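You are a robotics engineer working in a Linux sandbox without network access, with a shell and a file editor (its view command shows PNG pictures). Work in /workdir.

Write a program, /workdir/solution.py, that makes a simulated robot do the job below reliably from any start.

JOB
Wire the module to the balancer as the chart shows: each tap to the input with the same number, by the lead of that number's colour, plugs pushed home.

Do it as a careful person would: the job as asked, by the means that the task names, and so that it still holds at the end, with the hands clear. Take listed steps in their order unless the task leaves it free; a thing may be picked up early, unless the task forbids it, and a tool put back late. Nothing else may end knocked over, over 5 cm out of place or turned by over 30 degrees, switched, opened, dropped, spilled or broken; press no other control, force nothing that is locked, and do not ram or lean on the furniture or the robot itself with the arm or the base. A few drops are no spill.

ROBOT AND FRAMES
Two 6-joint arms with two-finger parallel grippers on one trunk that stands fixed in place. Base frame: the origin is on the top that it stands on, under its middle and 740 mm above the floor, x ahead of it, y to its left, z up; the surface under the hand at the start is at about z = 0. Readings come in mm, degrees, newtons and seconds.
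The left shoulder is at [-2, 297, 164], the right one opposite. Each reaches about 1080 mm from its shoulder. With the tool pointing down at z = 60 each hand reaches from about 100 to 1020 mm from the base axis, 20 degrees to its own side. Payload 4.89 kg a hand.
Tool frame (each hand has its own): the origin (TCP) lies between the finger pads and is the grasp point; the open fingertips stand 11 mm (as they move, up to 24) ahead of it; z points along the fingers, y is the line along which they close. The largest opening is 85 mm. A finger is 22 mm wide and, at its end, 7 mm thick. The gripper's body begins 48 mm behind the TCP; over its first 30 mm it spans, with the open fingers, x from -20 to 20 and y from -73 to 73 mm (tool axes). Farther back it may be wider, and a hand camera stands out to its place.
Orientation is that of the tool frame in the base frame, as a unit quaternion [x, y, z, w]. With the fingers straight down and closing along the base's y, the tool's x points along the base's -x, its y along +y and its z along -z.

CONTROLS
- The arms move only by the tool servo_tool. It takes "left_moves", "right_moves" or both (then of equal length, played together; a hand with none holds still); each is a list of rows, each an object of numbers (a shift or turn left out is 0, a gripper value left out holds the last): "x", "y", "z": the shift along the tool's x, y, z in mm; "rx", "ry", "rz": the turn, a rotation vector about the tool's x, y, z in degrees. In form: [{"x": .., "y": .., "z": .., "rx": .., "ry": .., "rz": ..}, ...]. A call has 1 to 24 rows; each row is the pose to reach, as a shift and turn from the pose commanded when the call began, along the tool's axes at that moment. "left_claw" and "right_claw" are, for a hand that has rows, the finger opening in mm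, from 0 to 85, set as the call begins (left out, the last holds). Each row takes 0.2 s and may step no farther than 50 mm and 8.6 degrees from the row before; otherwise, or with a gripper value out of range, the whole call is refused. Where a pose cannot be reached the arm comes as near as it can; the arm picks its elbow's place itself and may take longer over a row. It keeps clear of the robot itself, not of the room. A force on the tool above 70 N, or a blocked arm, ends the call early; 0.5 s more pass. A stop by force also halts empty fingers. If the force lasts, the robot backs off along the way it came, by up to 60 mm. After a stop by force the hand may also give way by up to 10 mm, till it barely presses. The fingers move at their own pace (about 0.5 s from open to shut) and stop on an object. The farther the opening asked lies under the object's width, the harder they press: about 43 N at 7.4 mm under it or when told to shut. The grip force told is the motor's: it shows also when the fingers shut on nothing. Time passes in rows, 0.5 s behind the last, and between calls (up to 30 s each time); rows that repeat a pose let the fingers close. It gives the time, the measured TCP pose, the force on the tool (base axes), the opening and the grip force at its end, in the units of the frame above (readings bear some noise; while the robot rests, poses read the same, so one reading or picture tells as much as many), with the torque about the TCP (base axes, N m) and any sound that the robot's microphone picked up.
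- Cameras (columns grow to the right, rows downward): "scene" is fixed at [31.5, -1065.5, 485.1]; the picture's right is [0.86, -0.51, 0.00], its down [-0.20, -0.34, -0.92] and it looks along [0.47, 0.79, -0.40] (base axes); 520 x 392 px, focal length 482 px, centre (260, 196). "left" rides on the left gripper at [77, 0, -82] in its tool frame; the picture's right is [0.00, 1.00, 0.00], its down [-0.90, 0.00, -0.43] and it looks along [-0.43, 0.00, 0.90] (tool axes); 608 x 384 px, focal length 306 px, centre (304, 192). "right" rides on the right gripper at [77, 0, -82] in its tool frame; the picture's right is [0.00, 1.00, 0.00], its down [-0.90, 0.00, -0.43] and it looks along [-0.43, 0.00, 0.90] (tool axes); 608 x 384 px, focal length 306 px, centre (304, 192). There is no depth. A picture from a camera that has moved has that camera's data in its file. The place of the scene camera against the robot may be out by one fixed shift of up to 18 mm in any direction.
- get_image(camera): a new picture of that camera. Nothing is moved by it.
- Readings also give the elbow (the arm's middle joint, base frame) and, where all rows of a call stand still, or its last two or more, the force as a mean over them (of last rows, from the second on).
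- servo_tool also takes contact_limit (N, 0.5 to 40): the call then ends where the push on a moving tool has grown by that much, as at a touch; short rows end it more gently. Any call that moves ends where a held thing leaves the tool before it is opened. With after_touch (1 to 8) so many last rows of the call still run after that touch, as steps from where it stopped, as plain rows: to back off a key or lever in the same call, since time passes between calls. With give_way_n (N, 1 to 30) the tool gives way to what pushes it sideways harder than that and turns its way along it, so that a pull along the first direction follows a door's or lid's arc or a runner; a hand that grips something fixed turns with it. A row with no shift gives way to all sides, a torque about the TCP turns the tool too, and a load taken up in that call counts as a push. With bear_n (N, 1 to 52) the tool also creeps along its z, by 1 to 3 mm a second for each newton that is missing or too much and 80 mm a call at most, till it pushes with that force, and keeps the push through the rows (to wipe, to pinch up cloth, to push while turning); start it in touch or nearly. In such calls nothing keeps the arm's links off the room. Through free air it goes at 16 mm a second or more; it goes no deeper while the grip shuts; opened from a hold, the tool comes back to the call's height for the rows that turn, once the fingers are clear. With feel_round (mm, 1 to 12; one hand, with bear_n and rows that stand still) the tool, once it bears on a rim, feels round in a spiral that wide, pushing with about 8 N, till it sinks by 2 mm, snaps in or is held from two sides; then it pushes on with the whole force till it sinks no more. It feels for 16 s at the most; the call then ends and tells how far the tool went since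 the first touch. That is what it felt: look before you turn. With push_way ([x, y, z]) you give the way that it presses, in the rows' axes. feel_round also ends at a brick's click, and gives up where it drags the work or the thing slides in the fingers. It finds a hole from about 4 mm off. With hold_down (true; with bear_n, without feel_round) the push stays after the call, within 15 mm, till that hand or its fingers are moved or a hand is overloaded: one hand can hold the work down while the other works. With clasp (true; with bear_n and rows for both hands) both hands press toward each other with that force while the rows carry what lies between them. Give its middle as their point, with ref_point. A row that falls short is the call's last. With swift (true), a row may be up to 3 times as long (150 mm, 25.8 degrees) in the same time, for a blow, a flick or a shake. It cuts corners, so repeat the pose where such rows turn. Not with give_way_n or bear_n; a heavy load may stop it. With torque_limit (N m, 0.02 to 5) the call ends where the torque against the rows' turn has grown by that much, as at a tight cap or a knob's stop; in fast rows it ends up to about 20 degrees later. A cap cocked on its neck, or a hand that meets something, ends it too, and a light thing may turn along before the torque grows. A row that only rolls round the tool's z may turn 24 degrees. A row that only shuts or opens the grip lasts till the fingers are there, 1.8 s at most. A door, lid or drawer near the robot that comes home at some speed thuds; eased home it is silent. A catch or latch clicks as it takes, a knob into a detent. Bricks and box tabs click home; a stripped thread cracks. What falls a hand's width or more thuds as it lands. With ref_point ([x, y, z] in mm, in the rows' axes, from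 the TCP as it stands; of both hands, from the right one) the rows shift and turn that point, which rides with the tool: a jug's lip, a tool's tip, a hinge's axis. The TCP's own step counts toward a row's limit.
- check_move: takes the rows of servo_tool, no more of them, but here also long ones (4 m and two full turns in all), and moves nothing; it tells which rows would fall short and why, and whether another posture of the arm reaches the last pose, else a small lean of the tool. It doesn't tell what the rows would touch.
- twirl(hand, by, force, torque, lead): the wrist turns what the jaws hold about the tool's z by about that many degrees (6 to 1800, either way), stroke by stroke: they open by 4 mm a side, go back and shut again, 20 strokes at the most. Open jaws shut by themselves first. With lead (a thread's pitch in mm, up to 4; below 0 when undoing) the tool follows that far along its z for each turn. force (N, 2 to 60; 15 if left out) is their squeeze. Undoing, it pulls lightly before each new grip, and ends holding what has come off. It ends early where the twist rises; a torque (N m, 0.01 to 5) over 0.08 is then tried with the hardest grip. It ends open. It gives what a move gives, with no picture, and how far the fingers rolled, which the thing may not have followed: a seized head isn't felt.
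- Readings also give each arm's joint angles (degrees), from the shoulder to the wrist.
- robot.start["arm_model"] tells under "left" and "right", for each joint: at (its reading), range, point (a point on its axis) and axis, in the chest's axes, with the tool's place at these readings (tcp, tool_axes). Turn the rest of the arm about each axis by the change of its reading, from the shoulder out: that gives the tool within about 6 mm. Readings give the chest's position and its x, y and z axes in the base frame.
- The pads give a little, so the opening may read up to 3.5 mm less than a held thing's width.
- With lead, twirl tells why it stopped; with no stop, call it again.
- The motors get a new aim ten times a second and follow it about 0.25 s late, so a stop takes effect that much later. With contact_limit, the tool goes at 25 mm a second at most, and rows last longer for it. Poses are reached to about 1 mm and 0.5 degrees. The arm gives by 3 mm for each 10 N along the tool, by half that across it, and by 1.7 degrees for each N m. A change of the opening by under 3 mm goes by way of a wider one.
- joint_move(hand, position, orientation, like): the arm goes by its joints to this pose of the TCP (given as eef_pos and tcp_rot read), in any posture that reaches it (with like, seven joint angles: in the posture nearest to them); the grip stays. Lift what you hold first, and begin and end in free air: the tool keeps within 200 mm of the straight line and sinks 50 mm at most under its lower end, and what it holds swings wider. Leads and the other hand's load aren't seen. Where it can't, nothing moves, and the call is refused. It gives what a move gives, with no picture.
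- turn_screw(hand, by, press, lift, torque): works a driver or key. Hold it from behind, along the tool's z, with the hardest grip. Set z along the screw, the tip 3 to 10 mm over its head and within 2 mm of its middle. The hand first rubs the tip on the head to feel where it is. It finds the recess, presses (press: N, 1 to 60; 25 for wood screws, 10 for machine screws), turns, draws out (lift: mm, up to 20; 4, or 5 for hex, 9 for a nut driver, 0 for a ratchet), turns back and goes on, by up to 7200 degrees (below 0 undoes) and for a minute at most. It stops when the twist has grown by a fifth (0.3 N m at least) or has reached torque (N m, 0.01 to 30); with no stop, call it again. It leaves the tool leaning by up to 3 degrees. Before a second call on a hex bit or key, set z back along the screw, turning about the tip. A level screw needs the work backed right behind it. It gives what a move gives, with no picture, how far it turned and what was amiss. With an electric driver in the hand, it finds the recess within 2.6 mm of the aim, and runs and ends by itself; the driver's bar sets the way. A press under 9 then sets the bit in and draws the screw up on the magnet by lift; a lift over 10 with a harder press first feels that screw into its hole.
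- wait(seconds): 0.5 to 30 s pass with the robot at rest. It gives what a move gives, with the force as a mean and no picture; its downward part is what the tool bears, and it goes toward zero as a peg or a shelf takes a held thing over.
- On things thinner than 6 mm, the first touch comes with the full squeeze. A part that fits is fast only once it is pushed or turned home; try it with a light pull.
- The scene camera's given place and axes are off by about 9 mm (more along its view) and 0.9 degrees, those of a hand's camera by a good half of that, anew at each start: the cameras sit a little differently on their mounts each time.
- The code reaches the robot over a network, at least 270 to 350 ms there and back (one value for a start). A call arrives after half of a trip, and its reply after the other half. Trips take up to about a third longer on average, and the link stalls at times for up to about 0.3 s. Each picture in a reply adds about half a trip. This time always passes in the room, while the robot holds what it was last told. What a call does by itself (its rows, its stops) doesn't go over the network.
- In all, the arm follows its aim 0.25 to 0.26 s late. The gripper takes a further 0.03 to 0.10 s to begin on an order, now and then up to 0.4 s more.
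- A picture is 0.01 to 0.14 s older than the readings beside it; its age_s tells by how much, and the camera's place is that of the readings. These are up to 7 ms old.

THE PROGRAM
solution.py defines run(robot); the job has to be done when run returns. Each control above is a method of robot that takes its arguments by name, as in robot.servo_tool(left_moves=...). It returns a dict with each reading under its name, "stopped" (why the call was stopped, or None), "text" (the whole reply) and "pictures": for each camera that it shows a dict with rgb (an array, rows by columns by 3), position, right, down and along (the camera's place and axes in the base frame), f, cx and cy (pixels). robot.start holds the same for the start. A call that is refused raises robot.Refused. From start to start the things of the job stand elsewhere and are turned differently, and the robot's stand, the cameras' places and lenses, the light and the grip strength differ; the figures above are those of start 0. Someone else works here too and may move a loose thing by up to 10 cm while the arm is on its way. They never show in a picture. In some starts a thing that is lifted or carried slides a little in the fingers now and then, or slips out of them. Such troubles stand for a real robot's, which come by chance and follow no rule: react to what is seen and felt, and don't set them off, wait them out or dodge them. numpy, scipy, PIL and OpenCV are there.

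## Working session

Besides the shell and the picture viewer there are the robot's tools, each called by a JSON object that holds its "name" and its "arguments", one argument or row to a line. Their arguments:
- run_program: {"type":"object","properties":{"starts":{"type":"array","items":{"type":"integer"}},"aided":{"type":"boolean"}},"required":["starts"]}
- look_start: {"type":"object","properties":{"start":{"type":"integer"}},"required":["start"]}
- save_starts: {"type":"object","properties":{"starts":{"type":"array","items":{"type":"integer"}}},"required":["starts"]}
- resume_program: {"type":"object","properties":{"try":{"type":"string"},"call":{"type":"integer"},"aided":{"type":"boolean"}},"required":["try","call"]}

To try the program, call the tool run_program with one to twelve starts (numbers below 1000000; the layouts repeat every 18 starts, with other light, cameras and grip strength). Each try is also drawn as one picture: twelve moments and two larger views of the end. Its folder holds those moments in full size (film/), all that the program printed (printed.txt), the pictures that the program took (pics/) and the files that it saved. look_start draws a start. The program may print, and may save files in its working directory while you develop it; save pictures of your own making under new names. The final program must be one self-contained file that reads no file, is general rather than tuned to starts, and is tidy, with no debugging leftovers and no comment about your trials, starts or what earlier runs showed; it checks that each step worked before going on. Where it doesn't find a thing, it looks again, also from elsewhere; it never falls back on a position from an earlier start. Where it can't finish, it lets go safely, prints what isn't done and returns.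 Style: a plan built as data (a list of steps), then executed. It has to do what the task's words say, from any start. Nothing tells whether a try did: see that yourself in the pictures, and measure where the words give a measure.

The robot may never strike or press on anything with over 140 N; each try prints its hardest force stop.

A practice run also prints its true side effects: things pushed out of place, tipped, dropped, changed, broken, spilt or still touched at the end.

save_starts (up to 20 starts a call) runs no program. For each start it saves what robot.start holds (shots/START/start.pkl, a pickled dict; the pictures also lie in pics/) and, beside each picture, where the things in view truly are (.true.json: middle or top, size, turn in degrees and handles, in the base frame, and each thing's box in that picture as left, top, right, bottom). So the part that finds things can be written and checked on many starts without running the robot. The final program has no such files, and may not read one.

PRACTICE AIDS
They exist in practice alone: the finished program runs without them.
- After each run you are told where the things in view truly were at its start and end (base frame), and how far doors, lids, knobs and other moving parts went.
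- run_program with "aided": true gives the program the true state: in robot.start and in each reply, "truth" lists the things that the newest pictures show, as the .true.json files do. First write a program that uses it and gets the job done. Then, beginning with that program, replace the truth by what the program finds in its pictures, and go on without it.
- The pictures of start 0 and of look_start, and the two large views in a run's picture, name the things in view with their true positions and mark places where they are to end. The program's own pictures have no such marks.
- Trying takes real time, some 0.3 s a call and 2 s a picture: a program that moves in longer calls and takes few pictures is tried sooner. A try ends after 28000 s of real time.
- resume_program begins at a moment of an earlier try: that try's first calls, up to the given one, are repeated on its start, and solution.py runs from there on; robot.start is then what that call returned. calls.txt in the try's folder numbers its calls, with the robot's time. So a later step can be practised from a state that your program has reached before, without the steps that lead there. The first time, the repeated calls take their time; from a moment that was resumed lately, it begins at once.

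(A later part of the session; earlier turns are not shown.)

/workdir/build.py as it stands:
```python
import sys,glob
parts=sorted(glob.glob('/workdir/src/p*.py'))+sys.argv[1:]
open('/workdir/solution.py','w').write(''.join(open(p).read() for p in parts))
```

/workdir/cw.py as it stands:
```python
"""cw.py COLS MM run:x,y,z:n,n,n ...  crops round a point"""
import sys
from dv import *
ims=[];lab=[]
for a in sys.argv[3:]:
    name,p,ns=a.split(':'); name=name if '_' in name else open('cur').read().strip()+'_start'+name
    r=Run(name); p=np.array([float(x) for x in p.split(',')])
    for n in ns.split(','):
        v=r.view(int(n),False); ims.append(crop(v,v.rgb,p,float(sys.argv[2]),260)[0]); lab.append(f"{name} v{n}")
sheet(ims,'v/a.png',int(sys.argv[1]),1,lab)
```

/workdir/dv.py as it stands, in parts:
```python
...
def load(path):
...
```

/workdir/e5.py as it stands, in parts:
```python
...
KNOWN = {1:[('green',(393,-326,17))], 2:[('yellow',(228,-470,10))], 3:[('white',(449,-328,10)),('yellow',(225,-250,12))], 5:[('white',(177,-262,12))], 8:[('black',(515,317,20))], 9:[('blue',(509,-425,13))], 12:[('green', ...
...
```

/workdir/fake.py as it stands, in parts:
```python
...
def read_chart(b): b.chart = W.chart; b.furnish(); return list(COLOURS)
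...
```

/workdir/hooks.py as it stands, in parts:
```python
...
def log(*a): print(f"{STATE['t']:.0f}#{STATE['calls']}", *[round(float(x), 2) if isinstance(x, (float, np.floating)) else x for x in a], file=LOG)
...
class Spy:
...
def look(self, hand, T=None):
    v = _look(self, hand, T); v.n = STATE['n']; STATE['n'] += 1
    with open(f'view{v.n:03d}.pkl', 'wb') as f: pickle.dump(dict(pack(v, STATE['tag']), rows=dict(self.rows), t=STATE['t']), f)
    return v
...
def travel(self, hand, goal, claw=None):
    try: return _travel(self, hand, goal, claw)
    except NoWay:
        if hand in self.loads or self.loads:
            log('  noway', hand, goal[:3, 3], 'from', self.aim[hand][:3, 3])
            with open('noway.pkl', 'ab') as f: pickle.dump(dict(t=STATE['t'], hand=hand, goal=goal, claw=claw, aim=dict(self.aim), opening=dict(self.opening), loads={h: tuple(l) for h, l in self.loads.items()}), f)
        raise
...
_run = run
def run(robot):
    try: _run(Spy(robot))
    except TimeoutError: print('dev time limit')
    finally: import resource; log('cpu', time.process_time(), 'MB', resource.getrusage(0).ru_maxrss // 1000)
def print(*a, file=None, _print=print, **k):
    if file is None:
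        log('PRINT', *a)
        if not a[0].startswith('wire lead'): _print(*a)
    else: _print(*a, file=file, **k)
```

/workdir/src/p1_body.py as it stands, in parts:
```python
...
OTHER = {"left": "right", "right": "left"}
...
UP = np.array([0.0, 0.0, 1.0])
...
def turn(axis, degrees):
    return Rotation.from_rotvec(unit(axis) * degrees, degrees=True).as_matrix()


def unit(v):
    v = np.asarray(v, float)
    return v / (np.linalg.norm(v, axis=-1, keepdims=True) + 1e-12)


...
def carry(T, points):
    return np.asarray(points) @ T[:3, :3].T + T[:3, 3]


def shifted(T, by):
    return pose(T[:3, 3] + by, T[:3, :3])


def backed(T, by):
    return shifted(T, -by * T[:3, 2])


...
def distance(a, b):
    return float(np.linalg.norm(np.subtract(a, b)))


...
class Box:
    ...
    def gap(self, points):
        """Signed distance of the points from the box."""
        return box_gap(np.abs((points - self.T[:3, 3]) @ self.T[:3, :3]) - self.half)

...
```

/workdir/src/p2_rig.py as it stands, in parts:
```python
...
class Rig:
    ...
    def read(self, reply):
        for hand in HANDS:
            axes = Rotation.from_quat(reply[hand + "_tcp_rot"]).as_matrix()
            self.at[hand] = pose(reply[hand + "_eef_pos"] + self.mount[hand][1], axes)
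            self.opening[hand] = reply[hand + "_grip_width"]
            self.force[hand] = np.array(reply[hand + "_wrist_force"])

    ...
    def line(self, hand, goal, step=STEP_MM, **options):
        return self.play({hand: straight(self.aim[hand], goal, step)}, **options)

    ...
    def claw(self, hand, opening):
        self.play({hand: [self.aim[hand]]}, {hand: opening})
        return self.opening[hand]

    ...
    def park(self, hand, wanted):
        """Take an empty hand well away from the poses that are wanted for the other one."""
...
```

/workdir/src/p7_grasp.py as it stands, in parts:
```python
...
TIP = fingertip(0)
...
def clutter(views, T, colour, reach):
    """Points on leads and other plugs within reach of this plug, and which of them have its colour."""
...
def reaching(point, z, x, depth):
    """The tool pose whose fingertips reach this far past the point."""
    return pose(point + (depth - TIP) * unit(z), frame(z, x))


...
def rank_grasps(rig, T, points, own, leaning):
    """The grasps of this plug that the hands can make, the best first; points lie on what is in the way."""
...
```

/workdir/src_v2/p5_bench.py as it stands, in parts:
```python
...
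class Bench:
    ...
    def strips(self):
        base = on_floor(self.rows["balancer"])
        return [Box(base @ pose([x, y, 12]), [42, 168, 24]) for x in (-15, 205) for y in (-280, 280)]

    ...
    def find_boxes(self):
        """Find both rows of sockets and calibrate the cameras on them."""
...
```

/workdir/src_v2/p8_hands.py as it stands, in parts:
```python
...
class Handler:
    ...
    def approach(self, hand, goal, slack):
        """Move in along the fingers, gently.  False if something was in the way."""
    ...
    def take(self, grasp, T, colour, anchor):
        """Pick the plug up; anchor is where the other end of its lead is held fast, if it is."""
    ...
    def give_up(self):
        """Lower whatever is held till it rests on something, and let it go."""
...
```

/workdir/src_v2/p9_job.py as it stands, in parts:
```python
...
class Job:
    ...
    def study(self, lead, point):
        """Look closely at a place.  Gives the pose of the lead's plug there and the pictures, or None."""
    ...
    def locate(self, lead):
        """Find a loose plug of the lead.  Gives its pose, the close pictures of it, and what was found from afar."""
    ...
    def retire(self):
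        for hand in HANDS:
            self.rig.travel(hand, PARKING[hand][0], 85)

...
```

```bash
cd /workdir; for s in 1 37 2 38 3 21 5 23 9 45; do echo "== $s"; grep -E "WAY|pull|FREE|then|GONE|TROUBLE|grasp|approach T|approach F" runs/017_start$s/log.txt | sed 's/^[0-9]*#[0-9]* //; s/  */ /g' | cut -c1-330 | tr '\n' '|' | sed 's/|WAY/\nWAY/g'; echo; done
```

```text
== 1
WAY hook [ 395.2 -323.7 15.2] gap 13.62 tip 8.4 v 14|no grasp
WAY ends [ 395.1 -323.5 14.9] gap 13.69 tip 8.76 v 17|grasp right -12.73 z [-0. -0.2 -1. ]|approach True width 35.0|pull 12/35 11 9 12 5/33 8 11 13 16/32 2 peak [14.9 -6.8 -1. ] moved [-29.6 0.2 2.8]|FREE?|then [ 398.4 -323.6 29.8]|
== 37
WAY along [ 395.7 -324.1 15.1] gap 13.7 tip 8.66 v 14|grasp right -6.43 z [-0. -0. -1.]|approach True width 2.5|pull 11/2 15 25 33 39/3 45 53 peak [ 29.4 -44.2 -0.9] moved [ 8.2 15.8 1.4]
WAY wiggle [ 394. -327. 17.2] gap 15.32 tip 11.14 v 19|grasp right -6.61 z [-0. -0. -1.]|approach True width 0.0|pull peak [0. 0. 0.] moved [ 0.5 0.4 -0.4]
WAY hook [ 394. -327.1 16.2] gap 15.35 tip 10.63 v 24|no grasp
WAY ends [ 394.2 -326.8 17. ] gap 15.11 tip 9.63 v 27|grasp right -23.26 z [ 0.2 -0. -1. ]|approach True width 34.1|pull 17/34 9 11 15 20/34 18 18 21 1/2 peak [21.1 -1.5 2.9] moved [-27.1 0.6 2.3]|FREE?|then [ 395.9 -335.4 23.7]|
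== 2
WAY hook [ 228.4 -470.2 9.4] gap 11.4 tip 6.17 v 14|no grasp
WAY ends [ 228.3 -470.7 9.8] gap 11.47 tip 6.27 v 19|no grasp
WAY along [ 228.5 -470.4 9.5] gap 11.27 tip 6.51 v 22|grasp right -11.0 z [-0.5 0. -0.9]|approach True width 2.8|pull 1/3 2 3 4 8/3 11 23 33 44/3 42 51 49 46/3 43 44 42 41/3 42 42 2 peak [-22.1 -46.4 2.3] moved [ 0. 79.5 1.2]
WAY wiggle [ 228.4 -471.3 14.1] gap 11.4 tip 3.78 v 29|grasp right -11.62 z [-0.5 0. -0.9]|approach True width 2.8|pull 2/3 6 11 14 16/3 22 32 44 48/2 43 23 15 23/3 40 50 48 52/3 25 11 2 11/2 29 40 35 19/2 13 24 39 55/2 54 43 25 15/2 2 1 16 33/2 52 29 21 32/2 peak [-26. -24.9 -41.1] moved [ 0.2 -10.2 56.9]|
== 38
WAY along [ 228.6 -471.4 9.8] gap 11.33 tip 6.32 v 14|grasp right -10.74 z [-0.5 0. -0.9]|approach True width 2.6|pull 3/3 2 6 8 15/3 26 36 48 58/3 peak [-14.3 -56.5 -1.8] moved [-3.5 21.7 1.1]
WAY wiggle [ 228.7 -471.4 12.2] gap 11.23 tip 5.92 v 21|grasp right -10.94 z [-0.5 0. -0.9]|approach True width 2.3|pull 5/2 9 17 23 27/2 32 37 43 45/2 38 26 22 35/2 41 47 42 33/2 22 20 33 43/2 48 48 39 18/2 19 31 40 48/2 47 4 peak [-32.4 -14.6 -32.9] moved [-8. 9.9 12.8]
WAY hook [ 228.7 -471.6 13.7] gap 11.2 tip 5.05 v 28|no grasp
WAY ends [ 228.9 -472. 14.3] gap 11.05 tip 4.97 v 31|no grasp|
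== 3
WAY hook [ 449.3 -327.6 9.4] gap 9.29 tip 11.05 v 14|grasp left -6.66 z [ 0.6 -0.1 -0.8]|approach True width 0.1|pull peak [0. 0. 0.] moved [-0.6 2.2 -1.6]
WAY ends [ 448.9 -327.6 9.2] gap 9.66 tip 11.37 v 21|grasp right -9.39 z [-0. 0.1 -1. ]|approach True width 50.2|pull 3/50 8 10 13 18/50 20 25 peak [ -8.8 -23.2 0.5] moved [-21.9 -5. 1.6]
WAY along [ 448.4 -325.6 12.4] gap 10.16 tip 10.34 v 26|grasp right -4.87 z [-0. -0. -1.]|approach True width 1.1|pull 1/2 3 10 17 24/1 33 42 52 peak [ 17.7 47.8 -11.1] moved [ 3.1 -19.7 -4.9]
WAY wiggle [ 448.6 -325.7 11.3] gap 9.95 tip 10.61 v 33|grasp right -5.3 z [-0. -0. -1.]|approach True width 2.1|pull 1/2 2 4 5 13/2 20 23 26 33/2 40 45 38 31/2 20 23 39 47/2 47 42 30 16/2 24 40 45 47/2 36 29 24 26/2 39 48 46 39/2 33 22 23 42/2 47 48 39 27/2 18 25 44 50/2 42 42 31 18/2 25 43 48 47/2 35 29 18 22/2 41 50 49 peak [ 32.2 -8.5 -37.7] moved [ 0.3 4.2 27.7]
WAY hook [ 225.4 -249.1 11.4] gap 13.25 tip 24.43 v 40|grasp right 8.24 z [ 0.1 -0.3 -0.9]|approach True width 4.2|pull 7/4 11 16 21 25/4 28 30 30 1/0 peak [29.8 4.6 -3.1] moved [-25.3 1. 2.1]
WAY ends [ 221.4 -253.3 11.5] gap 17.19 tip 20.79 v 45|grasp right -15.86 z [-0. -0.3 -1. ]|approach True width 2.2|pull 6/2 13 1 1 14/2 2 5 1 1/2 1 2 1 1/2 2 7 12 18/2 24 33 39 45/2 53 57 65 peak [ 63.5 -14.7 -1.8] moved [-55.4 8. 22.5]
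WAY along [ 222. -267.1 12.2] gap 16.57 tip -1.2 v 50|grasp right -5.87 z [-0. -0. -1.]|approach True width 2.7|pull 3/3 9 15 27 35/3 48 63 peak [-12.2 -62. -1.4] moved [-5.2 12. -4.5]
WAY wiggle [ 221.7 -267.6 12.5] gap 16.91 tip -1.22 v 55|grasp right -5.85 z [-0. -0. -1.]|approach True width 2.0|pull 7/2 13 23 29 30/2 35 38 37 44/2 9 peak [-18.7 -18.3 -34.9] moved [-7. 2.5 5.7]|
== 21
WAY ends [ 449.5 -328.4 9.6] gap 9.59 tip 11.26 v 14|grasp right -9.32 z [-0. 0.1 -1. ]|approach True width 50.0|pull 3/50 8 10 20 peak [-12.4 -16.2 1.6] moved [-16.7 -4.4 2. ]
WAY hook [ 449.9 -327.6 9.6] gap 9.15 tip 10.61 v 21|grasp left -2.33 z [ 0.6 0. -0.8]|approach True width 0.0|pull peak [0. 0. 0.] moved [0.5 0. 0.8]
WAY wiggle [ 449.9 -327.8 9. ] gap 9.2 tip 10.66 v 28|grasp right -5.12 z [-0. -0. -1.]|approach True width 2.3|pull 4/2 10 18 24 32/2 30 30 33 37/2 40 41 38 30/2 26 34 38 46/2 42 37 29 23/2 25 46 48 41/2 34 34 23 29/2 42 47 43 41/2 27 21 27 44/3 48 42 34 30/3 22 31 42 48/3 42 36 29 22/3 32 40 48 42/3 37 29 23 30/3 42 47 41 peak [ 25.8 -13.3 -38.8] moved [-1. 2. 16.6]
WAY along [ 449.8 -327.6 9.1] gap 9.31 tip 10.65 v 33|grasp right -5.46 z [-0. -0. -1.]|approach True width 2.5|pull 2/2 1 2 8 14/2 23 30 41 41/3 47 13 peak [ 20.3 40.3 -12.4] moved [ 4.6 -28.3 -8.1]
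WAY ends [ 225.7 -250. 10.7] gap 13.39 tip 24.39 v 40|no grasp
WAY hook [ 225.6 -249.8 11.3] gap 13.42 tip 24.59 v 43|grasp right 8.27 z [-0.1 -0.3 -1. ]|approach True width 4.0|pull 5/4 9 14 12 12/4 14 2 peak [13.7 -2.1 1.3] moved [-19.9 0.1 2.3]
WAY wiggle [ 225.9 -250. 11.8] gap 13.16 tip 24.66 v 49|grasp right -6.96 z [-0. -0. -1.]|approach True width 2.3|pull 9/2 19 28 37 36/3 37 37 36 41/3 39 32 32 41/3 45 47 48 38/3 21 16 19 30/3 32 35 35 27/2 32 39 40 37/2 40 35 26 33/2 43 40 53 46/2 52 31 31 29/2 36 37 38 33/2 24 30 40 42/2 40 40 34 25/2 30 44 41 41/2 40 44 26 peak [-33.5 -1.2 -41.4] moved [-0.9 5.5 14.1]
WAY along [ 225.8 -249.6 10.9] gap 13.26 tip 24.59 v 54|grasp right -5.45 z [-0. -0. -1.]|approach True width 3.0|pull 8/3 18 28 38 42/3 42 42 43 44/3 43 45 46 44/3 46 45 44 46/3 44 46 44 1/0 peak [ -8.7 -44.8 1.1] moved [-0.4 79. 3.6]|
== 5
WAY hook [ 177.7 -262.8 10.9] gap 11.19 tip 17.5 v 15|no grasp
WAY ends [ 177.5 -262.7 11.2] gap 11.31 tip 17.51 v 20|grasp left -25.57 z [-0. -0. -1.]|approach True width 50.4|pull 2/50 6 7 12 15/50 17 peak [-6.8 15.2 1.1] moved [-20. 4.2 0.8]
WAY along [ 176.8 -262.5 12.1] gap 12.08 tip 21.01 v 25|no grasp
WAY wiggle [ 176.5 -262.8 11. ] gap 12.37 tip 21.18 v 29|no grasp|
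== 23
WAY ends [ 176.7 -262.5 10.9] gap 11.33 tip 17.44 v 14|grasp left -13.9 z [ 0. 0. -1.]|approach True width 50.0|pull 4/50 8 11 4 1/2 1 1 1 1/2 1 1 0 1/2 1 1 1 1/2 1 1 0 1/2 1 1 1 peak [10.6 -0.5 -0.4] moved [-31.6 0.4 4.4]|FREE?|then [ 177. -261.4 11.4]|
== 9
WAY hook [ 510.3 -426.4 10.9] gap 9.6 tip 10.09 v 14|no grasp
WAY ends [ 509.8 -426.3 12.4] gap 9.12 tip 9.75 v 17|grasp right -9.06 z [-0. 0.1 -1. ]|approach True width 50.2|pull 5/50 7 9 13 1/0 peak [-12.6 -1. 3. ] moved [16.8 0.4 0.7]
WAY along [ 509.7 -426.3 12.8] gap 9.06 tip 11.27 v 22|grasp right -7.96 z [-0. -0. -1.]|approach True width 2.3|pull 8/2 16 26 39 48/2 60 peak [-6.6 60. 2.3] moved [-4.7 -4.7 -2.8]
WAY wiggle [ 508.6 -425.4 12.9] gap 7.94 tip 11.02 v 29|grasp right -8.51 z [-0. -0. -1.]|approach True width 2.3|pull 5/2 8 14 20 31/2 38 35 31 32/2 34 39 46 47/2 67 peak [-14.8 51. -41.3] moved [-0.9 -3.3 7.6]|
== 45
WAY along [ 509.8 -425.5 11.4] gap 9.08 tip 9.7 v 14|grasp right -6.75 z [-0. -0. -1.]|approach True width 2.7|pull 14/3 24 34 45 56/2 peak [-7.4 55.7 1. ] moved [-3.5 -4.4 -1.7]
WAY wiggle [ 508.2 -424.5 13.4] gap 7.55 tip 10.78 v 19|grasp right -6.53 z [-0. -0. -1.]|approach True width 2.1|pull 5/2 11 18 27 36/2 39 35 35 34/2 64 peak [ -9.8 -8.5 -62.2] moved [-2.6 6.6 6.7]
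WAY hook [ 508.8 -424.9 13.1] gap 8.09 tip 10.32 v 25|grasp right 4.26 z [-0.6 0.1 -0.8]|approach True width 3.9|pull 4/4 7 9 12 11/5 1 peak [-11.4 2.7 1.2] moved [17.4 -1. 3. ]
WAY ends [ 509.8 -425.6 13.6] gap 9.1 tip 14.32 v 30|no grasp|
```

```bash
cd /workdir; python3 - <<'EOF'
s=open('e5.py').read()
s=s[:s.index('def run(robot):')]+'''def run(robot):
    global grasp_options
    robot=Spy(robot); job=Job(robot); rig,bench,H=job.rig,job.bench,job.handler
    start=int(re.search(r'start_?(\\d+)',os.getcwd())[1]); variant=start//18%2
    job.find_boxes(); job.read_chart()
    colour,p=KNOWN[start%18][0]; lead=[l for l in job.leads if l.colour==colour][0]; p=np.array(p,float)
    def grab(options,kinds):
        global grasp_options
        nonlocal p
        found=job.study(lead,p)
        if found is None: log('GONE'); return None,None
        T,views=found; p=T[:3,3]; log('WAY',kinds,p,'boot',carry(T,[7.5,0,8]),np.round(T[:3,0],1),'v',views[0].n); grasp_options=options
        G=[g for g in rank_grasps(rig,T,*clutter(views,T,colour,60),True) if g.kind in kinds]
        if not G: log('no grasp'); return None,None
        g=G[0]; h=g.hand; rig.park(OTHER[h],[g.T,backed(g.T,48)]); rig.travel(h,backed(g.T,48),g.opening)
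        log('grasp',g.kind,h,g.merit,'y',np.round(g.T[:3,1],1),'z',np.round(g.T[:3,2],1),H.approach(h,g.T,6),'width',rig.claw(h,0),rig.force[h]); bench.look(h)
        return h,g
    def probe(h,d,far,limit,back=True):
        home,rec,peak,w=rig.aim[h],[],np.zeros(3),rig.opening[h]; at=rig.at[h][:3,3]
        for k in range(int(far/3)):
            if rig.opening[h]<min(w-3,10): break
            rig.line(h,shifted(rig.aim[h],3*unit(d))); F=rig.force[h]; rec.append(f"{np.linalg.norm(F):.0f}"); peak=max(peak,F,key=np.linalg.norm)
            if np.linalg.norm(F)>limit or rig.stopped: break
        log('pull',np.round(unit(d),1),' '.join(rec),'peak',peak,'moved',rig.at[h][:3,3]-at,'w',rig.opening[h],'v',bench.look(h).n)
        if back: rig.line(h,home,5)
    def release(h,g): rig.claw(h,max(g.opening,25)); rig.line(h,backed(rig.aim[h],50))
    strip=min(bench.strips(),key=lambda s:s.gap(p)); out=np.array([np.sign(p[0]-strip.T[0,3]),0,0.]); along=np.array([0,np.sign(p[1]-strip.T[1,3]),0.])
    h,g=grab(ends_options,('body',))
    if h:
        if variant==0: probe(h,along,100,15); probe(h,-along,60,15); probe(h,along,100,58)
        probe(h,UP,18,20,False); probe(h,-out,15,15,False); release(h,g); p=p+UP*16-out*10
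    for d in ((UP,out,along),(along,-out,UP))[variant]:
        h,g=grab(_options,('top','body'))
        if h:
            probe(h,UP,21,5,False); probe(h,d,60,62); release(h,g)
    job.study(lead,p)
    job.retire()
'''
open('e5.py','w').write(s)
EOF
python3 build.py hooks.py e5.py
```

```text
(no output)
```

{"name": "run_program", "arguments": {
  "starts": [1,19,3,21,9,27]
}}

```text
start 1: the program ran to its end; ended at 184 s after 119 calls; force stops 0; side effects: none; picture: runs/018_start1/film.png
truly, at the start (base frame, mm): black lead middle [288.0, 301.0, 16.0]; black plug middle [430.0, 251.0, 31.0], turned 90.0 degrees; black plug middle [164.0, 235.0, 7.0], turned 8.0 degrees; brown lead middle [287.0, 331.0, 15.0]; brown plug middle [430.0, 293.0, 31.0], turned 90.0 degrees; red lead middle [269.0, 188.0, 10.0]; red plug middle [356.0, 199.0, 7.0], turned 41.0 degrees; red plug middle [151.0, 150.0, 7.0], turned -149.0 degrees; orange lead middle [298.0, 238.0, 12.0]; orange plug middle [430.0, 209.0, 31.0], turned 90.0 degrees; orange plug middle [185.0, 183.0, 31.0], turned 57.0 degrees; yellow lead middle [377.0, -319.0, 19.0]; yellow plug middle [501.0, -306.0, 7.0], turned 117.0 degrees; yellow plug middle [210.0, -309.0, 31.0], turned 90.0 degrees; green lead middle [318.0, -304.0, 11.0]; green plug middle [397.0, -316.0, 12.0], turned -63.0 degrees
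truly, at the end (base frame, mm): black lead middle [288.0, 301.0, 16.0]; black plug middle [430.0, 251.0, 31.0], turned 90.0 degrees; black plug middle [164.0, 235.0, 7.0], turned 8.0 degrees; brown lead middle [287.0, 331.0, 15.0]; brown plug middle [430.0, 293.0, 31.0], turned 90.0 degrees; brown plug middle [150.0, 283.0, 8.0], turned 55.0 degrees; red lead middle [269.0, 188.0, 10.0]; red plug middle [356.0, 199.0, 7.0], turned 41.0 degrees; red plug middle [151.0, 150.0, 7.0], turned -149.0 degrees; orange lead middle [298.0, 238.0, 12.0]; orange plug middle [430.0, 209.0, 31.0], turned 90.0 degrees; orange plug middle [185.0, 183.0, 31.0], turned 57.0 degrees; yellow lead middle [377.0, -319.0, 20.0]; yellow plug middle [501.0, -306.0, 7.0], turned 135.0 degrees; yellow plug middle [210.0, -309.0, 31.0], turned 92.0 degrees; green lead middle [333.0, -307.0, 16.0]

start 19: the program ran to its end; ended at 116 s after 76 calls; force stops 0; side effects: none; picture: runs/018_start19/film.png
truly, at the start (base frame, mm): black lead middle [288.0, 301.0, 16.0]; black plug middle [430.0, 251.0, 31.0], turned 90.0 degrees; brown lead middle [287.0, 331.0, 15.0]; brown plug middle [430.0, 293.0, 31.0], turned 90.0 degrees; red lead middle [269.0, 188.0, 10.0]; red plug middle [356.0, 199.0, 7.0], turned 41.0 degrees; orange lead middle [298.0, 238.0, 12.0]; orange plug middle [430.0, 209.0, 31.0], turned 90.0 degrees; yellow lead middle [377.0, -319.0, 19.0]; yellow plug middle [501.0, -306.0, 7.0], turned 117.0 degrees; yellow plug middle [210.0, -309.0, 31.0], turned 90.0 degrees; green lead middle [318.0, -304.0, 11.0]; green plug middle [397.0, -316.0, 12.0], turned -63.0 degrees; green plug middle [293.0, -188.0, 7.0], turned 81.0 degrees; blue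 lead middle [335.0, -439.0, 7.0]; blue plug middle [477.0, -441.0, 11.0], turned 114.0 degrees
truly, at the end (base frame, mm): black lead middle [288.0, 301.0, 16.0]; black plug middle [430.0, 251.0, 31.0], turned 90.0 degrees; black plug middle [164.0, 235.0, 7.0], turned 8.0 degrees; brown lead middle [287.0, 331.0, 15.0]; brown plug middle [430.0, 293.0, 31.0], turned 90.0 degrees; brown plug middle [150.0, 283.0, 8.0], turned 55.0 degrees; red lead middle [269.0, 188.0, 10.0]; red plug middle [356.0, 199.0, 7.0], turned 41.0 degrees; red plug middle [151.0, 150.0, 7.0], turned -149.0 degrees; orange lead middle [298.0, 238.0, 12.0]; orange plug middle [430.0, 209.0, 31.0], turned 90.0 degrees; orange plug middle [185.0, 183.0, 31.0], turned 57.0 degrees; yellow lead middle [377.0, -320.0, 19.0]; yellow plug middle [501.0, -306.0, 7.0], turned 110.0 degrees; yellow plug middle [210.0, -309.0, 31.0], turned 90.0 degrees; green lead middle [321.0, -305.0, 14.0]

start 3: the program ran to its end; ended at 182 s after 117 calls; force stops 0; side effects: none; picture: runs/018_start3/film.png
truly, at the start (base frame, mm): black lead middle [446.0, 332.0, 22.0]; black plug middle [564.0, 306.0, 7.0], turned -160.0 degrees; black plug middle [260.0, 301.0, 31.0], turned 90.0 degrees; brown lead middle [403.0, 402.0, 8.0]; brown plug middle [485.0, 419.0, 8.0], turned 7.0 degrees; red lead middle [424.0, 182.0, 4.0]; red plug middle [487.0, 171.0, 10.0], turned -26.0 degrees; red plug middle [343.0, 79.0, 7.0], turned 68.0 degrees; orange lead middle [401.0, 321.0, 15.0]; orange plug middle [545.0, 285.0, 7.0], turned -176.0 degrees; orange plug middle [260.0, 259.0, 31.0], turned 89.0 degrees; yellow lead middle [406.0, -256.0, 21.0]; yellow plug middle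 [531.0, -272.0, 7.0], turned -167.0 degrees; yellow plug middle [223.0, -257.0, 14.0], turned -60.0 degrees; green lead middle [377.0, -213.0, 21.0]; green plug middle [541.0, -188.0, 8.0], turned -133.0 degrees
truly, at the end (base frame, mm): black lead middle [446.0, 332.0, 22.0]; black plug middle [564.0, 306.0, 7.0], turned -160.0 degrees; brown lead middle [403.0, 402.0, 8.0]; brown plug middle [485.0, 419.0, 8.0], turned 7.0 degrees; red lead middle [424.0, 182.0, 4.0]; red plug middle [487.0, 171.0, 10.0], turned -26.0 degrees; red plug middle [343.0, 79.0, 7.0], turned 68.0 degrees; orange lead middle [401.0, 321.0, 15.0]; orange plug middle [545.0, 285.0, 7.0], turned -176.0 degrees; orange plug middle [260.0, 259.0, 31.0], turned 89.0 degrees; yellow lead middle [406.0, -258.0, 22.0]; yellow plug middle [530.0, -272.0, 7.0], turned 171.0 degrees; yellow plug middle [223.0, -257.0, 14.0], turned -64.0 degrees; green lead middle [377.0, -213.0, 21.0]; green plug middle [541.0, -188.0, 8.0], turned -133.0 degrees; green plug middle [248.0, -154.0, 8.0], turned -3.0 degrees

start 21: the program ran to its end; ended at 172 s after 101 calls; force stops 0; side effects: none; picture: runs/018_start21/film.png
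truly, at the start (base frame, mm): black lead middle [446.0, 332.0, 22.0]; black plug middle [564.0, 306.0, 7.0], turned -160.0 degrees; black plug middle [260.0, 301.0, 31.0], turned 90.0 degrees; brown lead middle [403.0, 402.0, 8.0]; brown plug middle [485.0, 419.0, 8.0], turned 7.0 degrees; brown plug middle [260.0, 343.0, 31.0], turned 90.0 degrees; red lead middle [424.0, 182.0, 4.0]; red plug middle [487.0, 171.0, 10.0], turned -26.0 degrees; red plug middle [343.0, 79.0, 7.0], turned 68.0 degrees; orange lead middle [401.0, 321.0, 15.0]; orange plug middle [545.0, 285.0, 7.0], turned -176.0 degrees; orange plug middle [260.0, 259.0, 31.0], turned 89.0 degrees; yellow lead middle [406.0, -256.0, 21.0]; yellow plug middle [531.0, -272.0, 7.0], turned -167.0 degrees; yellow plug middle [223.0, -257.0, 14.0], turned -60.0 degrees; green lead middle [377.0, -213.0, 21.0]
truly, at the end (base frame, mm): black lead middle [446.0, 332.0, 22.0]; black plug middle [564.0, 306.0, 7.0], turned -160.0 degrees; black plug middle [260.0, 301.0, 31.0], turned 90.0 degrees; brown lead middle [403.0, 402.0, 8.0]; brown plug middle [485.0, 419.0, 8.0], turned 7.0 degrees; brown plug middle [260.0, 343.0, 31.0], turned 90.0 degrees; red lead middle [424.0, 182.0, 4.0]; red plug middle [487.0, 171.0, 10.0], turned -26.0 degrees; red plug middle [343.0, 79.0, 7.0], turned 68.0 degrees; orange lead middle [401.0, 321.0, 15.0]; orange plug middle [545.0, 285.0, 7.0], turned -176.0 degrees; orange plug middle [260.0, 259.0, 31.0], turned 89.0 degrees; yellow lead middle [406.0, -256.0, 21.0]; yellow plug middle [531.0, -272.0, 7.0], turned -167.0 degrees; yellow plug middle [223.0, -257.0, 14.0], turned -59.0 degrees; green lead middle [377.0, -213.0, 21.0]

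start 9: the program ran to its end; ended at 176 s after 113 calls; force stops 0; side effects: none; picture: runs/018_start9/film.png
truly, at the start (base frame, mm): black lead middle [336.0, 245.0, 16.0]; black plug middle [480.0, 201.0, 31.0], turned 90.0 degrees; black plug middle [191.0, 181.0, 8.0], turned 30.0 degrees; brown lead middle [247.0, 227.0, 16.0]; brown plug middle [363.0, 125.0, 10.0], turned 128.0 degrees; brown plug middle [116.0, 279.0, 7.0], turned -80.0 degrees; red lead middle [359.0, 116.0, 24.0]; red plug middle [523.0, 122.0, 8.0], turned 126.0 degrees; orange lead middle [370.0, 218.0, 12.0]; orange plug middle [480.0, 159.0, 31.0], turned 90.0 degrees; orange plug middle [260.0, 159.0, 31.0], turned 90.0 degrees; yellow lead middle [370.0, -418.0, 12.0]; yellow plug middle [480.0, -359.0, 31.0], turned 90.0 degrees; yellow plug middle [260.0, -359.0, 31.0], turned 90.0 degrees; green lead middle [416.0, -284.0, 18.0]; green plug middle [568.0, -338.0, 7.0], turned 108.0 degrees
truly, at the end (base frame, mm): black lead middle [336.0, 245.0, 16.0]; black plug middle [480.0, 201.0, 31.0], turned 90.0 degrees; black plug middle [191.0, 181.0, 8.0], turned 30.0 degrees; brown lead middle [247.0, 227.0, 16.0]; brown plug middle [363.0, 125.0, 10.0], turned 128.0 degrees; red lead middle [359.0, 116.0, 24.0]; red plug middle [523.0, 122.0, 8.0], turned 126.0 degrees; orange lead middle [370.0, 218.0, 12.0]; orange plug middle [480.0, 159.0, 31.0], turned 90.0 degrees; orange plug middle [260.0, 159.0, 31.0], turned 90.0 degrees; yellow lead middle [370.0, -418.0, 12.0]; yellow plug middle [480.0, -359.0, 31.0], turned 90.0 degrees; yellow plug middle [260.0, -359.0, 31.0], turned 90.0 degrees; green lead middle [416.0, -284.0, 18.0];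 green plug middle [568.0, -338.0, 7.0], turned 108.0 degrees; green plug middle [316.0, -262.0, 7.0], turned -39.0 degrees

start 27: the program ran to its end; ended at 153 s after 97 calls; force stops 0; side effects: none; picture: runs/018_start27/film.png
truly, at the start (base frame, mm): black lead middle [336.0, 245.0, 16.0]; black plug middle [480.0, 201.0, 31.0], turned 90.0 degrees; brown lead middle [247.0, 227.0, 16.0]; brown plug middle [363.0, 125.0, 10.0], turned 128.0 degrees; red lead middle [359.0, 116.0, 24.0]; red plug middle [523.0, 122.0, 8.0], turned 126.0 degrees; orange lead middle [370.0, 218.0, 12.0]; orange plug middle [480.0, 159.0, 31.0], turned 90.0 degrees; orange plug middle [260.0, 159.0, 31.0], turned 90.0 degrees; yellow lead middle [370.0, -418.0, 12.0]; yellow plug middle [480.0, -359.0, 31.0], turned 90.0 degrees; yellow plug middle [260.0, -359.0, 31.0], turned 90.0 degrees; green lead middle [416.0, -284.0, 18.0]; green plug middle [568.0, -338.0, 7.0], turned 108.0 degrees; green plug middle [316.0, -262.0, 7.0], turned -39.0 degrees; blue lead middle [407.0, -490.0, 15.0]
truly, at the end (base frame, mm): black lead middle [336.0, 245.0, 16.0]; black plug middle [480.0, 201.0, 31.0], turned 90.0 degrees; black plug middle [191.0, 181.0, 8.0], turned 30.0 degrees; brown lead middle [247.0, 227.0, 16.0]; brown plug middle [363.0, 125.0, 10.0], turned 128.0 degrees; red lead middle [359.0, 116.0, 24.0]; red plug middle [523.0, 122.0, 8.0], turned 126.0 degrees; orange lead middle [370.0, 218.0, 12.0]; orange plug middle [480.0, 159.0, 31.0], turned 90.0 degrees; orange plug middle [260.0, 159.0, 31.0], turned 90.0 degrees; yellow lead middle [370.0, -418.0, 12.0]; yellow plug middle [480.0, -359.0, 31.0], turned 89.0 degrees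; yellow plug middle [260.0, -359.0, 31.0], turned 90.0 degrees; green lead middle [416.0, -284.0, 18.0]; green plug middle [568.0, -338.0, 7.0], turned 108.0 degrees; green plug middle [316.0, -262.0, 7.0], turned -39.0 degrees
```

```bash
cd /workdir; for s in 1 19 3 21 9 27; do echo "== $s"; grep -E "WAY|pull|FREE|then|GONE|TROUBLE|grasp" runs/018_start$s/log.txt | sed 's/^[0-9]*#[0-9]* //; s/  */ /g' | cut -c1-230;  grep fit runs/018_start$s/log.txt | tail -1 | cut -c1-110; done
```

```text
== 1
WAY ('body',) [ 395.2 -323.5 15.3] boot [ 403.7 -316.7 14. ] [ 1. -0. 0.3] v 14
grasp body right -12.95 y [0.2 1. 0. ] z [ 0. 0. -1.] True width 33.0 [ -9.3 -10.6 24.3]
pull [0. 1. 0.] 35 peak [-12.7 -17.4 27.9] moved [0.2 0.2 0.3] w 33.0 v 18
pull [-0. -1. -0.] 29 peak [-11.1 -4.4 26.3] moved [ 0.3 -0.7 -0.1] w 33.0 v 19
pull [0. 1. 0.] 35 39 48 51 38 58 36 41 45 48 51 54 59 peak [-10.1 -57.8 4. ] moved [-3.2 21.4 -6.2] w 13.2 v 20
pull [0. 0. 1.] 20 peak [-11. -13.9 -10.1] moved [-0.9 0.5 1.3] w 13.2 v 21
pull [ 1. -0. -0.] 26 peak [-19.7 -15.2 -9.1] moved [ 1.6 -0.1 0.1] w 13.2 v 22
WAY ('top', 'body') [ 399.3 -318.7 30.2] boot [ 402.8 -317.9 19.8] [ 0.9 -0.1 -0.4] v 23
grasp top right -12.91 y [0.1 1. 0.1] z [-0.1 0.1 -1. ] True width 13.3 [-0.8 -0.8 -0.7]
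pull [0. 0. 1.] 6 peak [ 1.2 -0.4 -6.1] moved [-0.8 0.1 0.8] w 13.3 v 27
pull [0. 0. 1.] 10 15 21 28 29 34 37 42 1 peak [ 6.4 -6.7 -40.6] moved [ 1.1 0.8 29.5] w 0.0 v 28
WAY ('top', 'body') [ 397. -314.2 25.4] boot [ 401.8 -323.9 23.5] [ 0.9 -0.3 -0.4] v 29
no grasp
WAY ('top', 'body') [ 396.6 -314. 25.2] boot [ 401.8 -323.6 23.8] [ 0.9 -0.2 -0.4] v 32
no grasp
178#117   fit green [35, 36, 37] [ 397.4 -314.    26. ] q 0.88 lead 0.04 pin z 0.14 boot z -0.49
== 19
WAY ('body',) [ 394.4 -324.1 15.6] boot [ 402.9 -317.3 14.2] [ 1. -0. 0.3] v 14
grasp body right -12.3 y [0.2 1. 0. ] z [ 0. 0. -1.] True width 40.8 [-9.7 -8.6 15.8]
pull [0. 0. 1.] 22 peak [-10. -11.6 15.2] moved [-0.2 -0.4 1.5] w 38.3 v 18
pull [ 1. -0. -0.] 25 peak [-16.5 -9.4 16.3] moved [1.2 0.3 0.5] w 37.7 v 19
WAY ('top', 'body') [ 393.4 -326.9 15.3] boot [ 401.8 -320. 14.4] [ 0.9 -0. 0.3] v 20
no grasp
WAY ('top', 'body') [ 393.4 -326.3 15.8] boot [ 402. -319.6 14.3] [ 1. -0.1 0.3] v 23
no grasp
WAY ('top', 'body') [ 393.3 -326.5 15.1] boot [ 401.9 -319.8 13.7] [ 1. -0.1 0.3] v 26
no grasp
111#74   fit green [29, 30, 31] [ 393.3 -326.4   15.8] q 0.86 lead 0.07 pin z -0.46 boot z 0.28
== 3
WAY ('body',) [ 449.3 -327.8 9.5] boot [ 446. -320.8 17.4] [-0.4 -0.1 0.9] v 14
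grasp body right -9.38 y [ 0. -1. -0.1] z [-0. 0.1 -1. ] True width 49.9 [-0.9 -2.6 0.3]
pull [ 0. -1. 0.] 2 7 13 17 peak [-4.1 16.4 2. ] moved [-0.7 -6.2 0. ] w 49.9 v 20
pull [-0. 1. -0.] 8 14 16 peak [ -3.8 -15.7 0.4] moved [-0.6 4.6 -0.1] w 49.9 v 21
pull [ 0. -1. 0.] 3 8 12 18 20 26 30 36 40 44 50 52 58 peak [-6.6 57.3 9. ] moved [ -4. -22.5 1.2] w 49.3 v 22
pull [0. 0. 1.] 22 peak [-14. 17.4 1.1] moved [ 0. 0. -1.] w 50.5 v 23
pull [ 1. -0. -0.] 27 peak [-20. 18.3 2.9] moved [ 0.6 -0.1 0.6] w 50.5 v 24
WAY ('top', 'body') [ 449.2 -330.2 13.6] boot [ 455.7 -321.4 13.3] [0.9 0.2 0.3] v 25
no grasp
WAY ('top', 'body') [ 449.1 -329.9 13.2] boot [ 455.7 -321.2 12.7] [0.9 0.2 0.3] v 30
no grasp
WAY ('top', 'body') [ 449.1 -330.4 14.1] boot [ 455.8 -321.7 13.5] [0.9 0.2 0.3] v 34
no grasp
176#115   fit white [38, 39, 40, 41, 42] [ 448.9 -330.3   13.3] q 0.84 lead 0.03 pin z -0.34 boot z 0.24
== 21
WAY ('body',) [ 449.7 -328.3 9.4] boot [ 446.6 -321.3 17.2] [-0.4 -0.1 0.9] v 14
grasp body right -9.46 y [ 0.1 -1. -0.1] z [-0. 0.1 -1. ] True width 49.9 [-0.5 -0.3 0.2]
pull [0. 0. 1.] 4 6 8 10 12 14 peak [ -2.5 -2.3 -13.9] moved [-0.7 -0.1 12.3] w 49.9 v 20
pull [ 1. -0. -0.] 12 16 peak [-14.9 -3.2 -5.3] moved [ 2.4 -0.2 3.1] w 49.9 v 21
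WAY ('top', 'body') [ 448.9 -328.5 13.6] boot [ 446.2 -321.9 22. ] [-0.3 -0.2 0.9] v 22
no grasp
WAY ('top', 'body') [ 449.4 -328.7 13.4] boot [ 455.7 -320.7 17.4] [0.9 0. 0.4] v 27
no grasp
WAY ('top', 'body') [ 449. -328.4 14. ] boot [ 446.5 -321.8 22.3] [-0.3 -0.2 0.9] v 32
no grasp
166#99   fit white [37, 38, 39, 40, 41] [ 449.3 -328.7   13.6] q 0.84 lead 0.0 pin z 0.17 boot z 0.33
== 9
WAY ('body',) [ 510.5 -425.9 11.8] boot [ 510.8 -434.5 18.6] [ 0. -0.1 1. ] v 14
grasp body right -10.35 y [-0. 1. 0.1] z [-0. 0.1 -1. ] True width 50.0 [0.3 0.8 0.2]
pull [ 0. -1. 0.] 6 12 15 peak [ 2.5 15.1 0.2] moved [-0.3 -5.5 0. ] w 50.0 v 18
pull [-0. 1. -0.] 2 7 12 17 peak [ 2.9 -16.9 -1.7] moved [ 1.5 6.8 -0.1] w 50.0 v 19
pull [ 0. -1. 0.] 6 10 12 19 23 26 31 34 27 peak [ 6.6 33.2 -1.5] moved [ 6.4 -8.8 4.3] w 34.6 v 20
pull [0. 0. 1.] 24 peak [20.6 11.9 3.2] moved [-0.4 0.8 1.5] w 33.5 v 21
pull [-1. -0. -0.] 34 peak [30.6 14.2 2.8] moved [-0.3 0.3 0.5] w 33.5 v 22
WAY ('top', 'body') [ 508.8 -430.2 12.5] boot [ 507.3 -440.3 8.5] [-0.2 -0.4 -0.9] v 23
no grasp
WAY ('top', 'body') [ 508.9 -429.9 13.1] boot [ 501.9 -436.9 17.8] [-1. 0.1 0.3] v 28
no grasp
WAY ('top', 'body') [ 508.6 -430. 12.9] boot [ 501.6 -436.9 17.7] [-1. 0.1 0.3] v 33
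no grasp
169#111   fit blue [38, 39, 40, 41, 42] [ 508.7 -429.8   12.7] q 0.88 lead 0.02 pin z 0.34 boot z 0.29
== 27
WAY ('body',) [ 510.5 -426.2 11.5] boot [ 511. -434.7 18.3] [ 0. -0.1 1. ] v 14
grasp body right -12.36 y [-0. 1. 0.1] z [-0. 0.1 -1. ] True width 50.4 [ 3.9 -1. -0.7]
pull [0. 0. 1.] 5 7 6 6 4 5 peak [ 4.5 -2.1 -4.2] moved [-0.5 0.6 16.1] w 50.4 v 18
pull [-1. -0. -0.] 9 10 13 18 peak [17.6 -1.3 1.5] moved [-5.4 -1.2 4.5] w 50.0 v 19
WAY ('top', 'body') [ 509.9 -424.1 19.2] boot [ 503.5 -432.9 20.4] [-1. -0.1 0.1] v 20
no grasp
WAY ('top', 'body') [ 510.1 -424.1 18.7] boot [ 503.6 -432.7 20.5] [-1. -0.1 0.1] v 25
no grasp
WAY ('top', 'body') [ 509.9 -424.1 19. ] boot [ 503.5 -432.9 20.4] [-1. -0.1 0.1] v 29
no grasp
146#95   fit blue [34, 35, 36, 37, 38] [ 510.1 -424.1   19.4] q 0.93 lead 0.01 pin z 0.1 boot z 0.03
```

```bash
cd /workdir && echo 018 > cur; python3 cw.py 6 42 3:456,-330,15:14,19,20,21,22,25 21:456,-326,20:19,20,21,22,23,24 27:503,-430,20:17,18,19,20,21,22 1:403,-318,24:23,24,25,27,29,30
```

```text
(no output)
```

View /workdir/v/a.png

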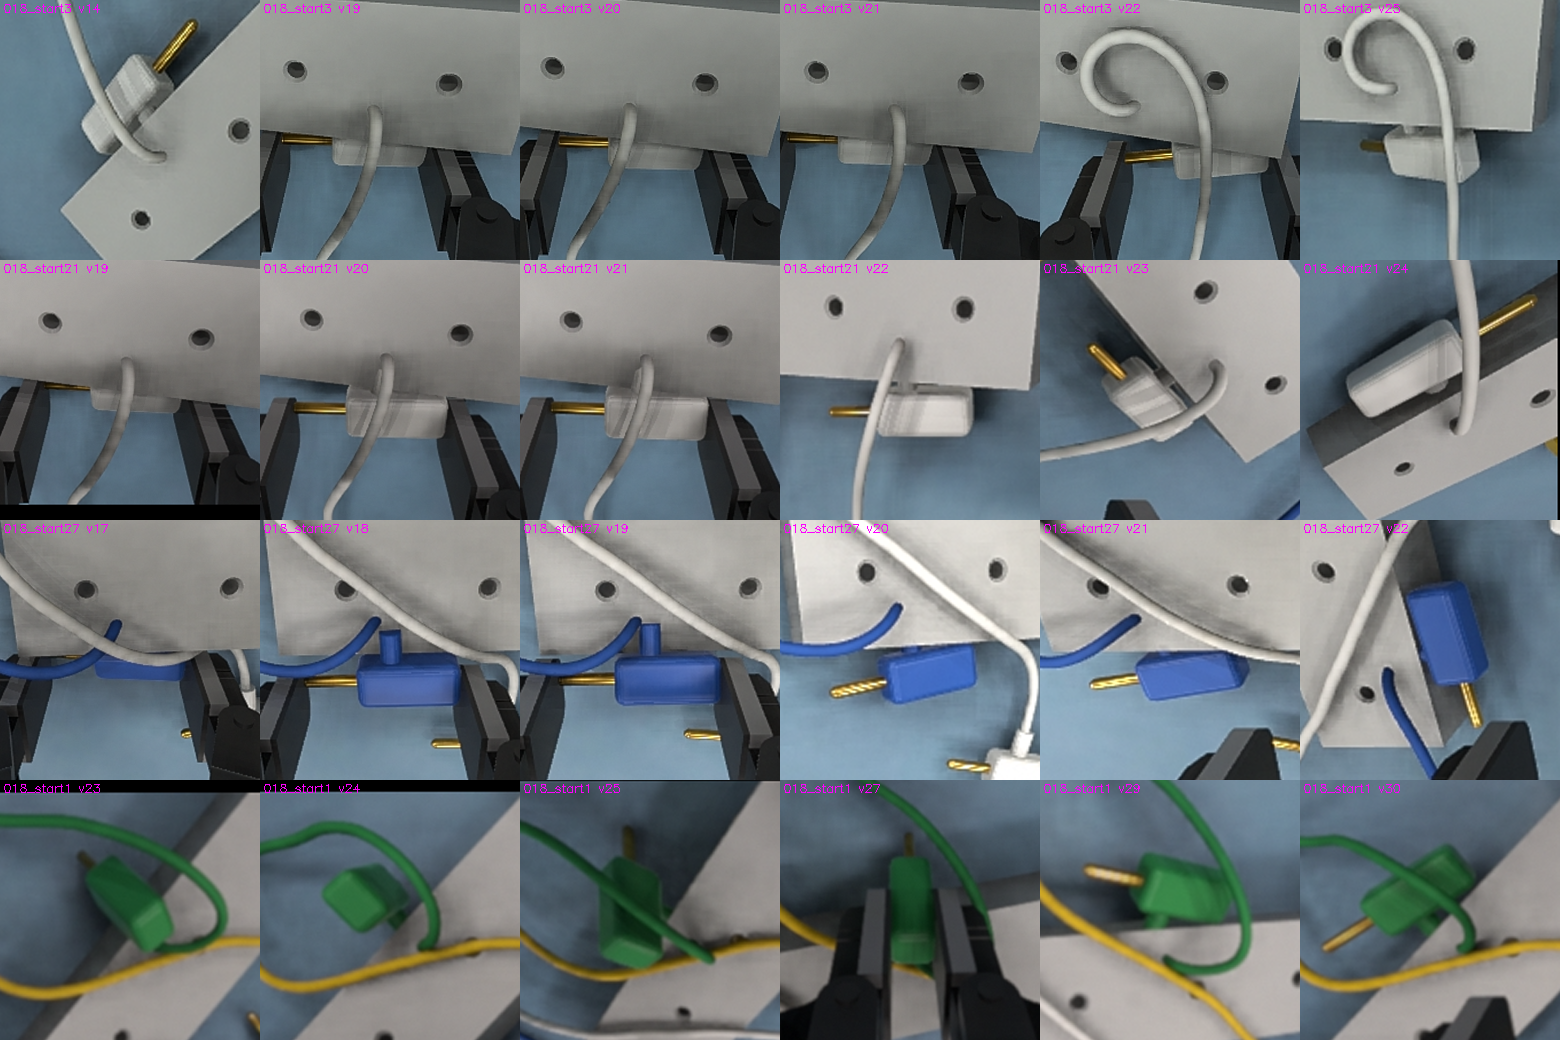

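```bash
cd /workdir; grep -h -i "force stop\|above 70\|too great\|stopped in row" runs/016_start41/log.txt runs/017_start3/log.txt runs/017_start38/log.txt runs/016_start9/log.txt | grep -v LIMIT | cut -c1-260 | head -8; python3 - <<'EOF'
s=open('e5.py').read()
s=s[:s.index("    h,g=grab(ends_options,('body',))")]+'''    def strokes(h,d,speeds):
        for step in speeds:
            if rig.opening[h]<0.6: break
            F=np.linalg.norm(rig.force[h]); rig.line(h,shifted(rig.aim[h],d*70),step)
            log('pull stroke',step,'from',F,'stopped',rig.stopped,rig.force[h],'w',rig.opening[h],rig.at[h][:3,3])
            if not rig.stopped: break
    if variant==0:
        h,g=grab(ends_options,('body',))
        if h:
            T=pickle_last(); d=unit(np.array([0,-np.sign(T[1,2]),0.12]))
            probe(h,UP,6,12,False); probe(h,d,90,62,False); rec=[]; at=rig.at[h][:3,3]
            for k in range(24):
                F=np.linalg.norm(rig.force[h])
                if rig.opening[h]<10 or F<4: break
                rig.line(h,shifted(rig.aim[h],d*np.clip((64-F)*0.4,-3,3)+UP*(3 if k%6<3 else -3))); rec.append(f"{np.linalg.norm(rig.force[h]):.0f}/{(rig.at[h][:3,3]-at)@d:.0f}")
            log('pull dither',' '.join(rec),'w',rig.opening[h],'v',bench.look(h).n)
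            if rig.opening[h]>10: strokes(h,d,(8,16,26)); log('pull v',bench.look(h).n)
            F=np.linalg.norm(rig.force[h])
            if F>8: rig.line(h,shifted(rig.aim[h],-d*0.55*F),5)
            release(h,g)
    else:
        lead.stuck=p; T,views,find=job.locate(lead); log('WAY free plug',T[:3,3])
        G=[g for g in rank_grasps(rig,T,*clutter(views,T,colour,60),True) if g.kind=='lead' and abs(g.T[2,2])>0.8]
        g=G[0]; h=g.hand; H.take(g,T,colour,None); side=np.sign((T[:3,3]-g.T[:3,3])@g.T[:3,0]); log('grasp',h,rig.opening[h],side,distance(T[:3,3],carry(g.T,[0,0,TIP])))
        rig.line(h,shifted(rig.aim[h],UP*60),10,contact_limit=25)
        done=False
        for slope,yaw in itertools.product((50,40,30),(0,30,-30,60,-60,90,-90,120,-120)):
            d=turn(UP,yaw)@turn([0,1,0],-slope)@[1,0,0]; z=turn(UP,yaw)@turn([0,1,0],-slope-8)@-UP
            tool=reaching(p+d*230,z,side*d,8)
            if rig.gap(h,[tool,shifted(tool,d*100),shifted(tool,d*220)],3).min()>0:
                try: rig.park(OTHER[h],[tool,shifted(tool,d*200)]); rig.travel(h,tool); done=True; break
                except Trouble as t: log('TROUBLE',t)
        if done:
            rig.line(h,shifted(rig.aim[h],d*200),10,contact_limit=8); log('pull taut',distance(rig.at[h][:3,3],p),d,'v',bench.look(h).n)
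            probe(h,d,150,60,False); strokes(h,d,(8,16,24,32)); log('pull v',bench.look(h).n)
        H.give_up()
    job.study(lead,p)
    job.retire()
def pickle_last():
    with open('fits.pkl','rb') as f:
        while True:
            try: x=pickle.load(f)
            except EOFError: return x['T']
'''
open('e5.py','w').write(s)
EOF
python3 build.py hooks.py e5.py
```

```text
168#105    . l [ 161.  -277.7   73.9] F [0.7, -0.5, 0.2] w 30.0 stopped in row 3 (left hand): the force on the tool passed its limit at 84 N (the readings are from after the stop)
108#69    . r [ 420.7 -325.2   26.5] F [-8.9, -22.1, 1.0] w 2.5 stopped in row 1 (right hand): the held thing left the tool
295#207    . r [ 187.5 -270.2   38.8] F [-0.2, 0.3, 0.1] w 0.4 stopped in row 1 (right hand): the held thing left the tool
334#226    . r [ 220.7 -247.7   40.7] F [-2.8, 8.2, 21.1] w 2.2 stopped in row 1 (right hand): the force on the tool passed its limit at 70 N (the readings are from after the stop)
446#305    . r [ 265.  -255.    55.9] F [-1.4, -5.5, -6.1] w 2.0 stopped in row 1 (right hand): the force on the tool passed its limit at 76 N (the readings are from after the stop)
149#107    . r [ 282.3 -451.8   62. ] F [-3.0, -2.7, -2.4] w 1.8 stopped in row 1 (right hand): the force on the tool passed its limit at 74 N (the readings are from after the stop)
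120#89    . r [ 523.2 -453.2   63.5] F [0.2, 0.1, 0.0] w 28.6 stopped in row 2 (right hand): the force on the tool passed its limit at 70 N (the readings are from after the stop)
```

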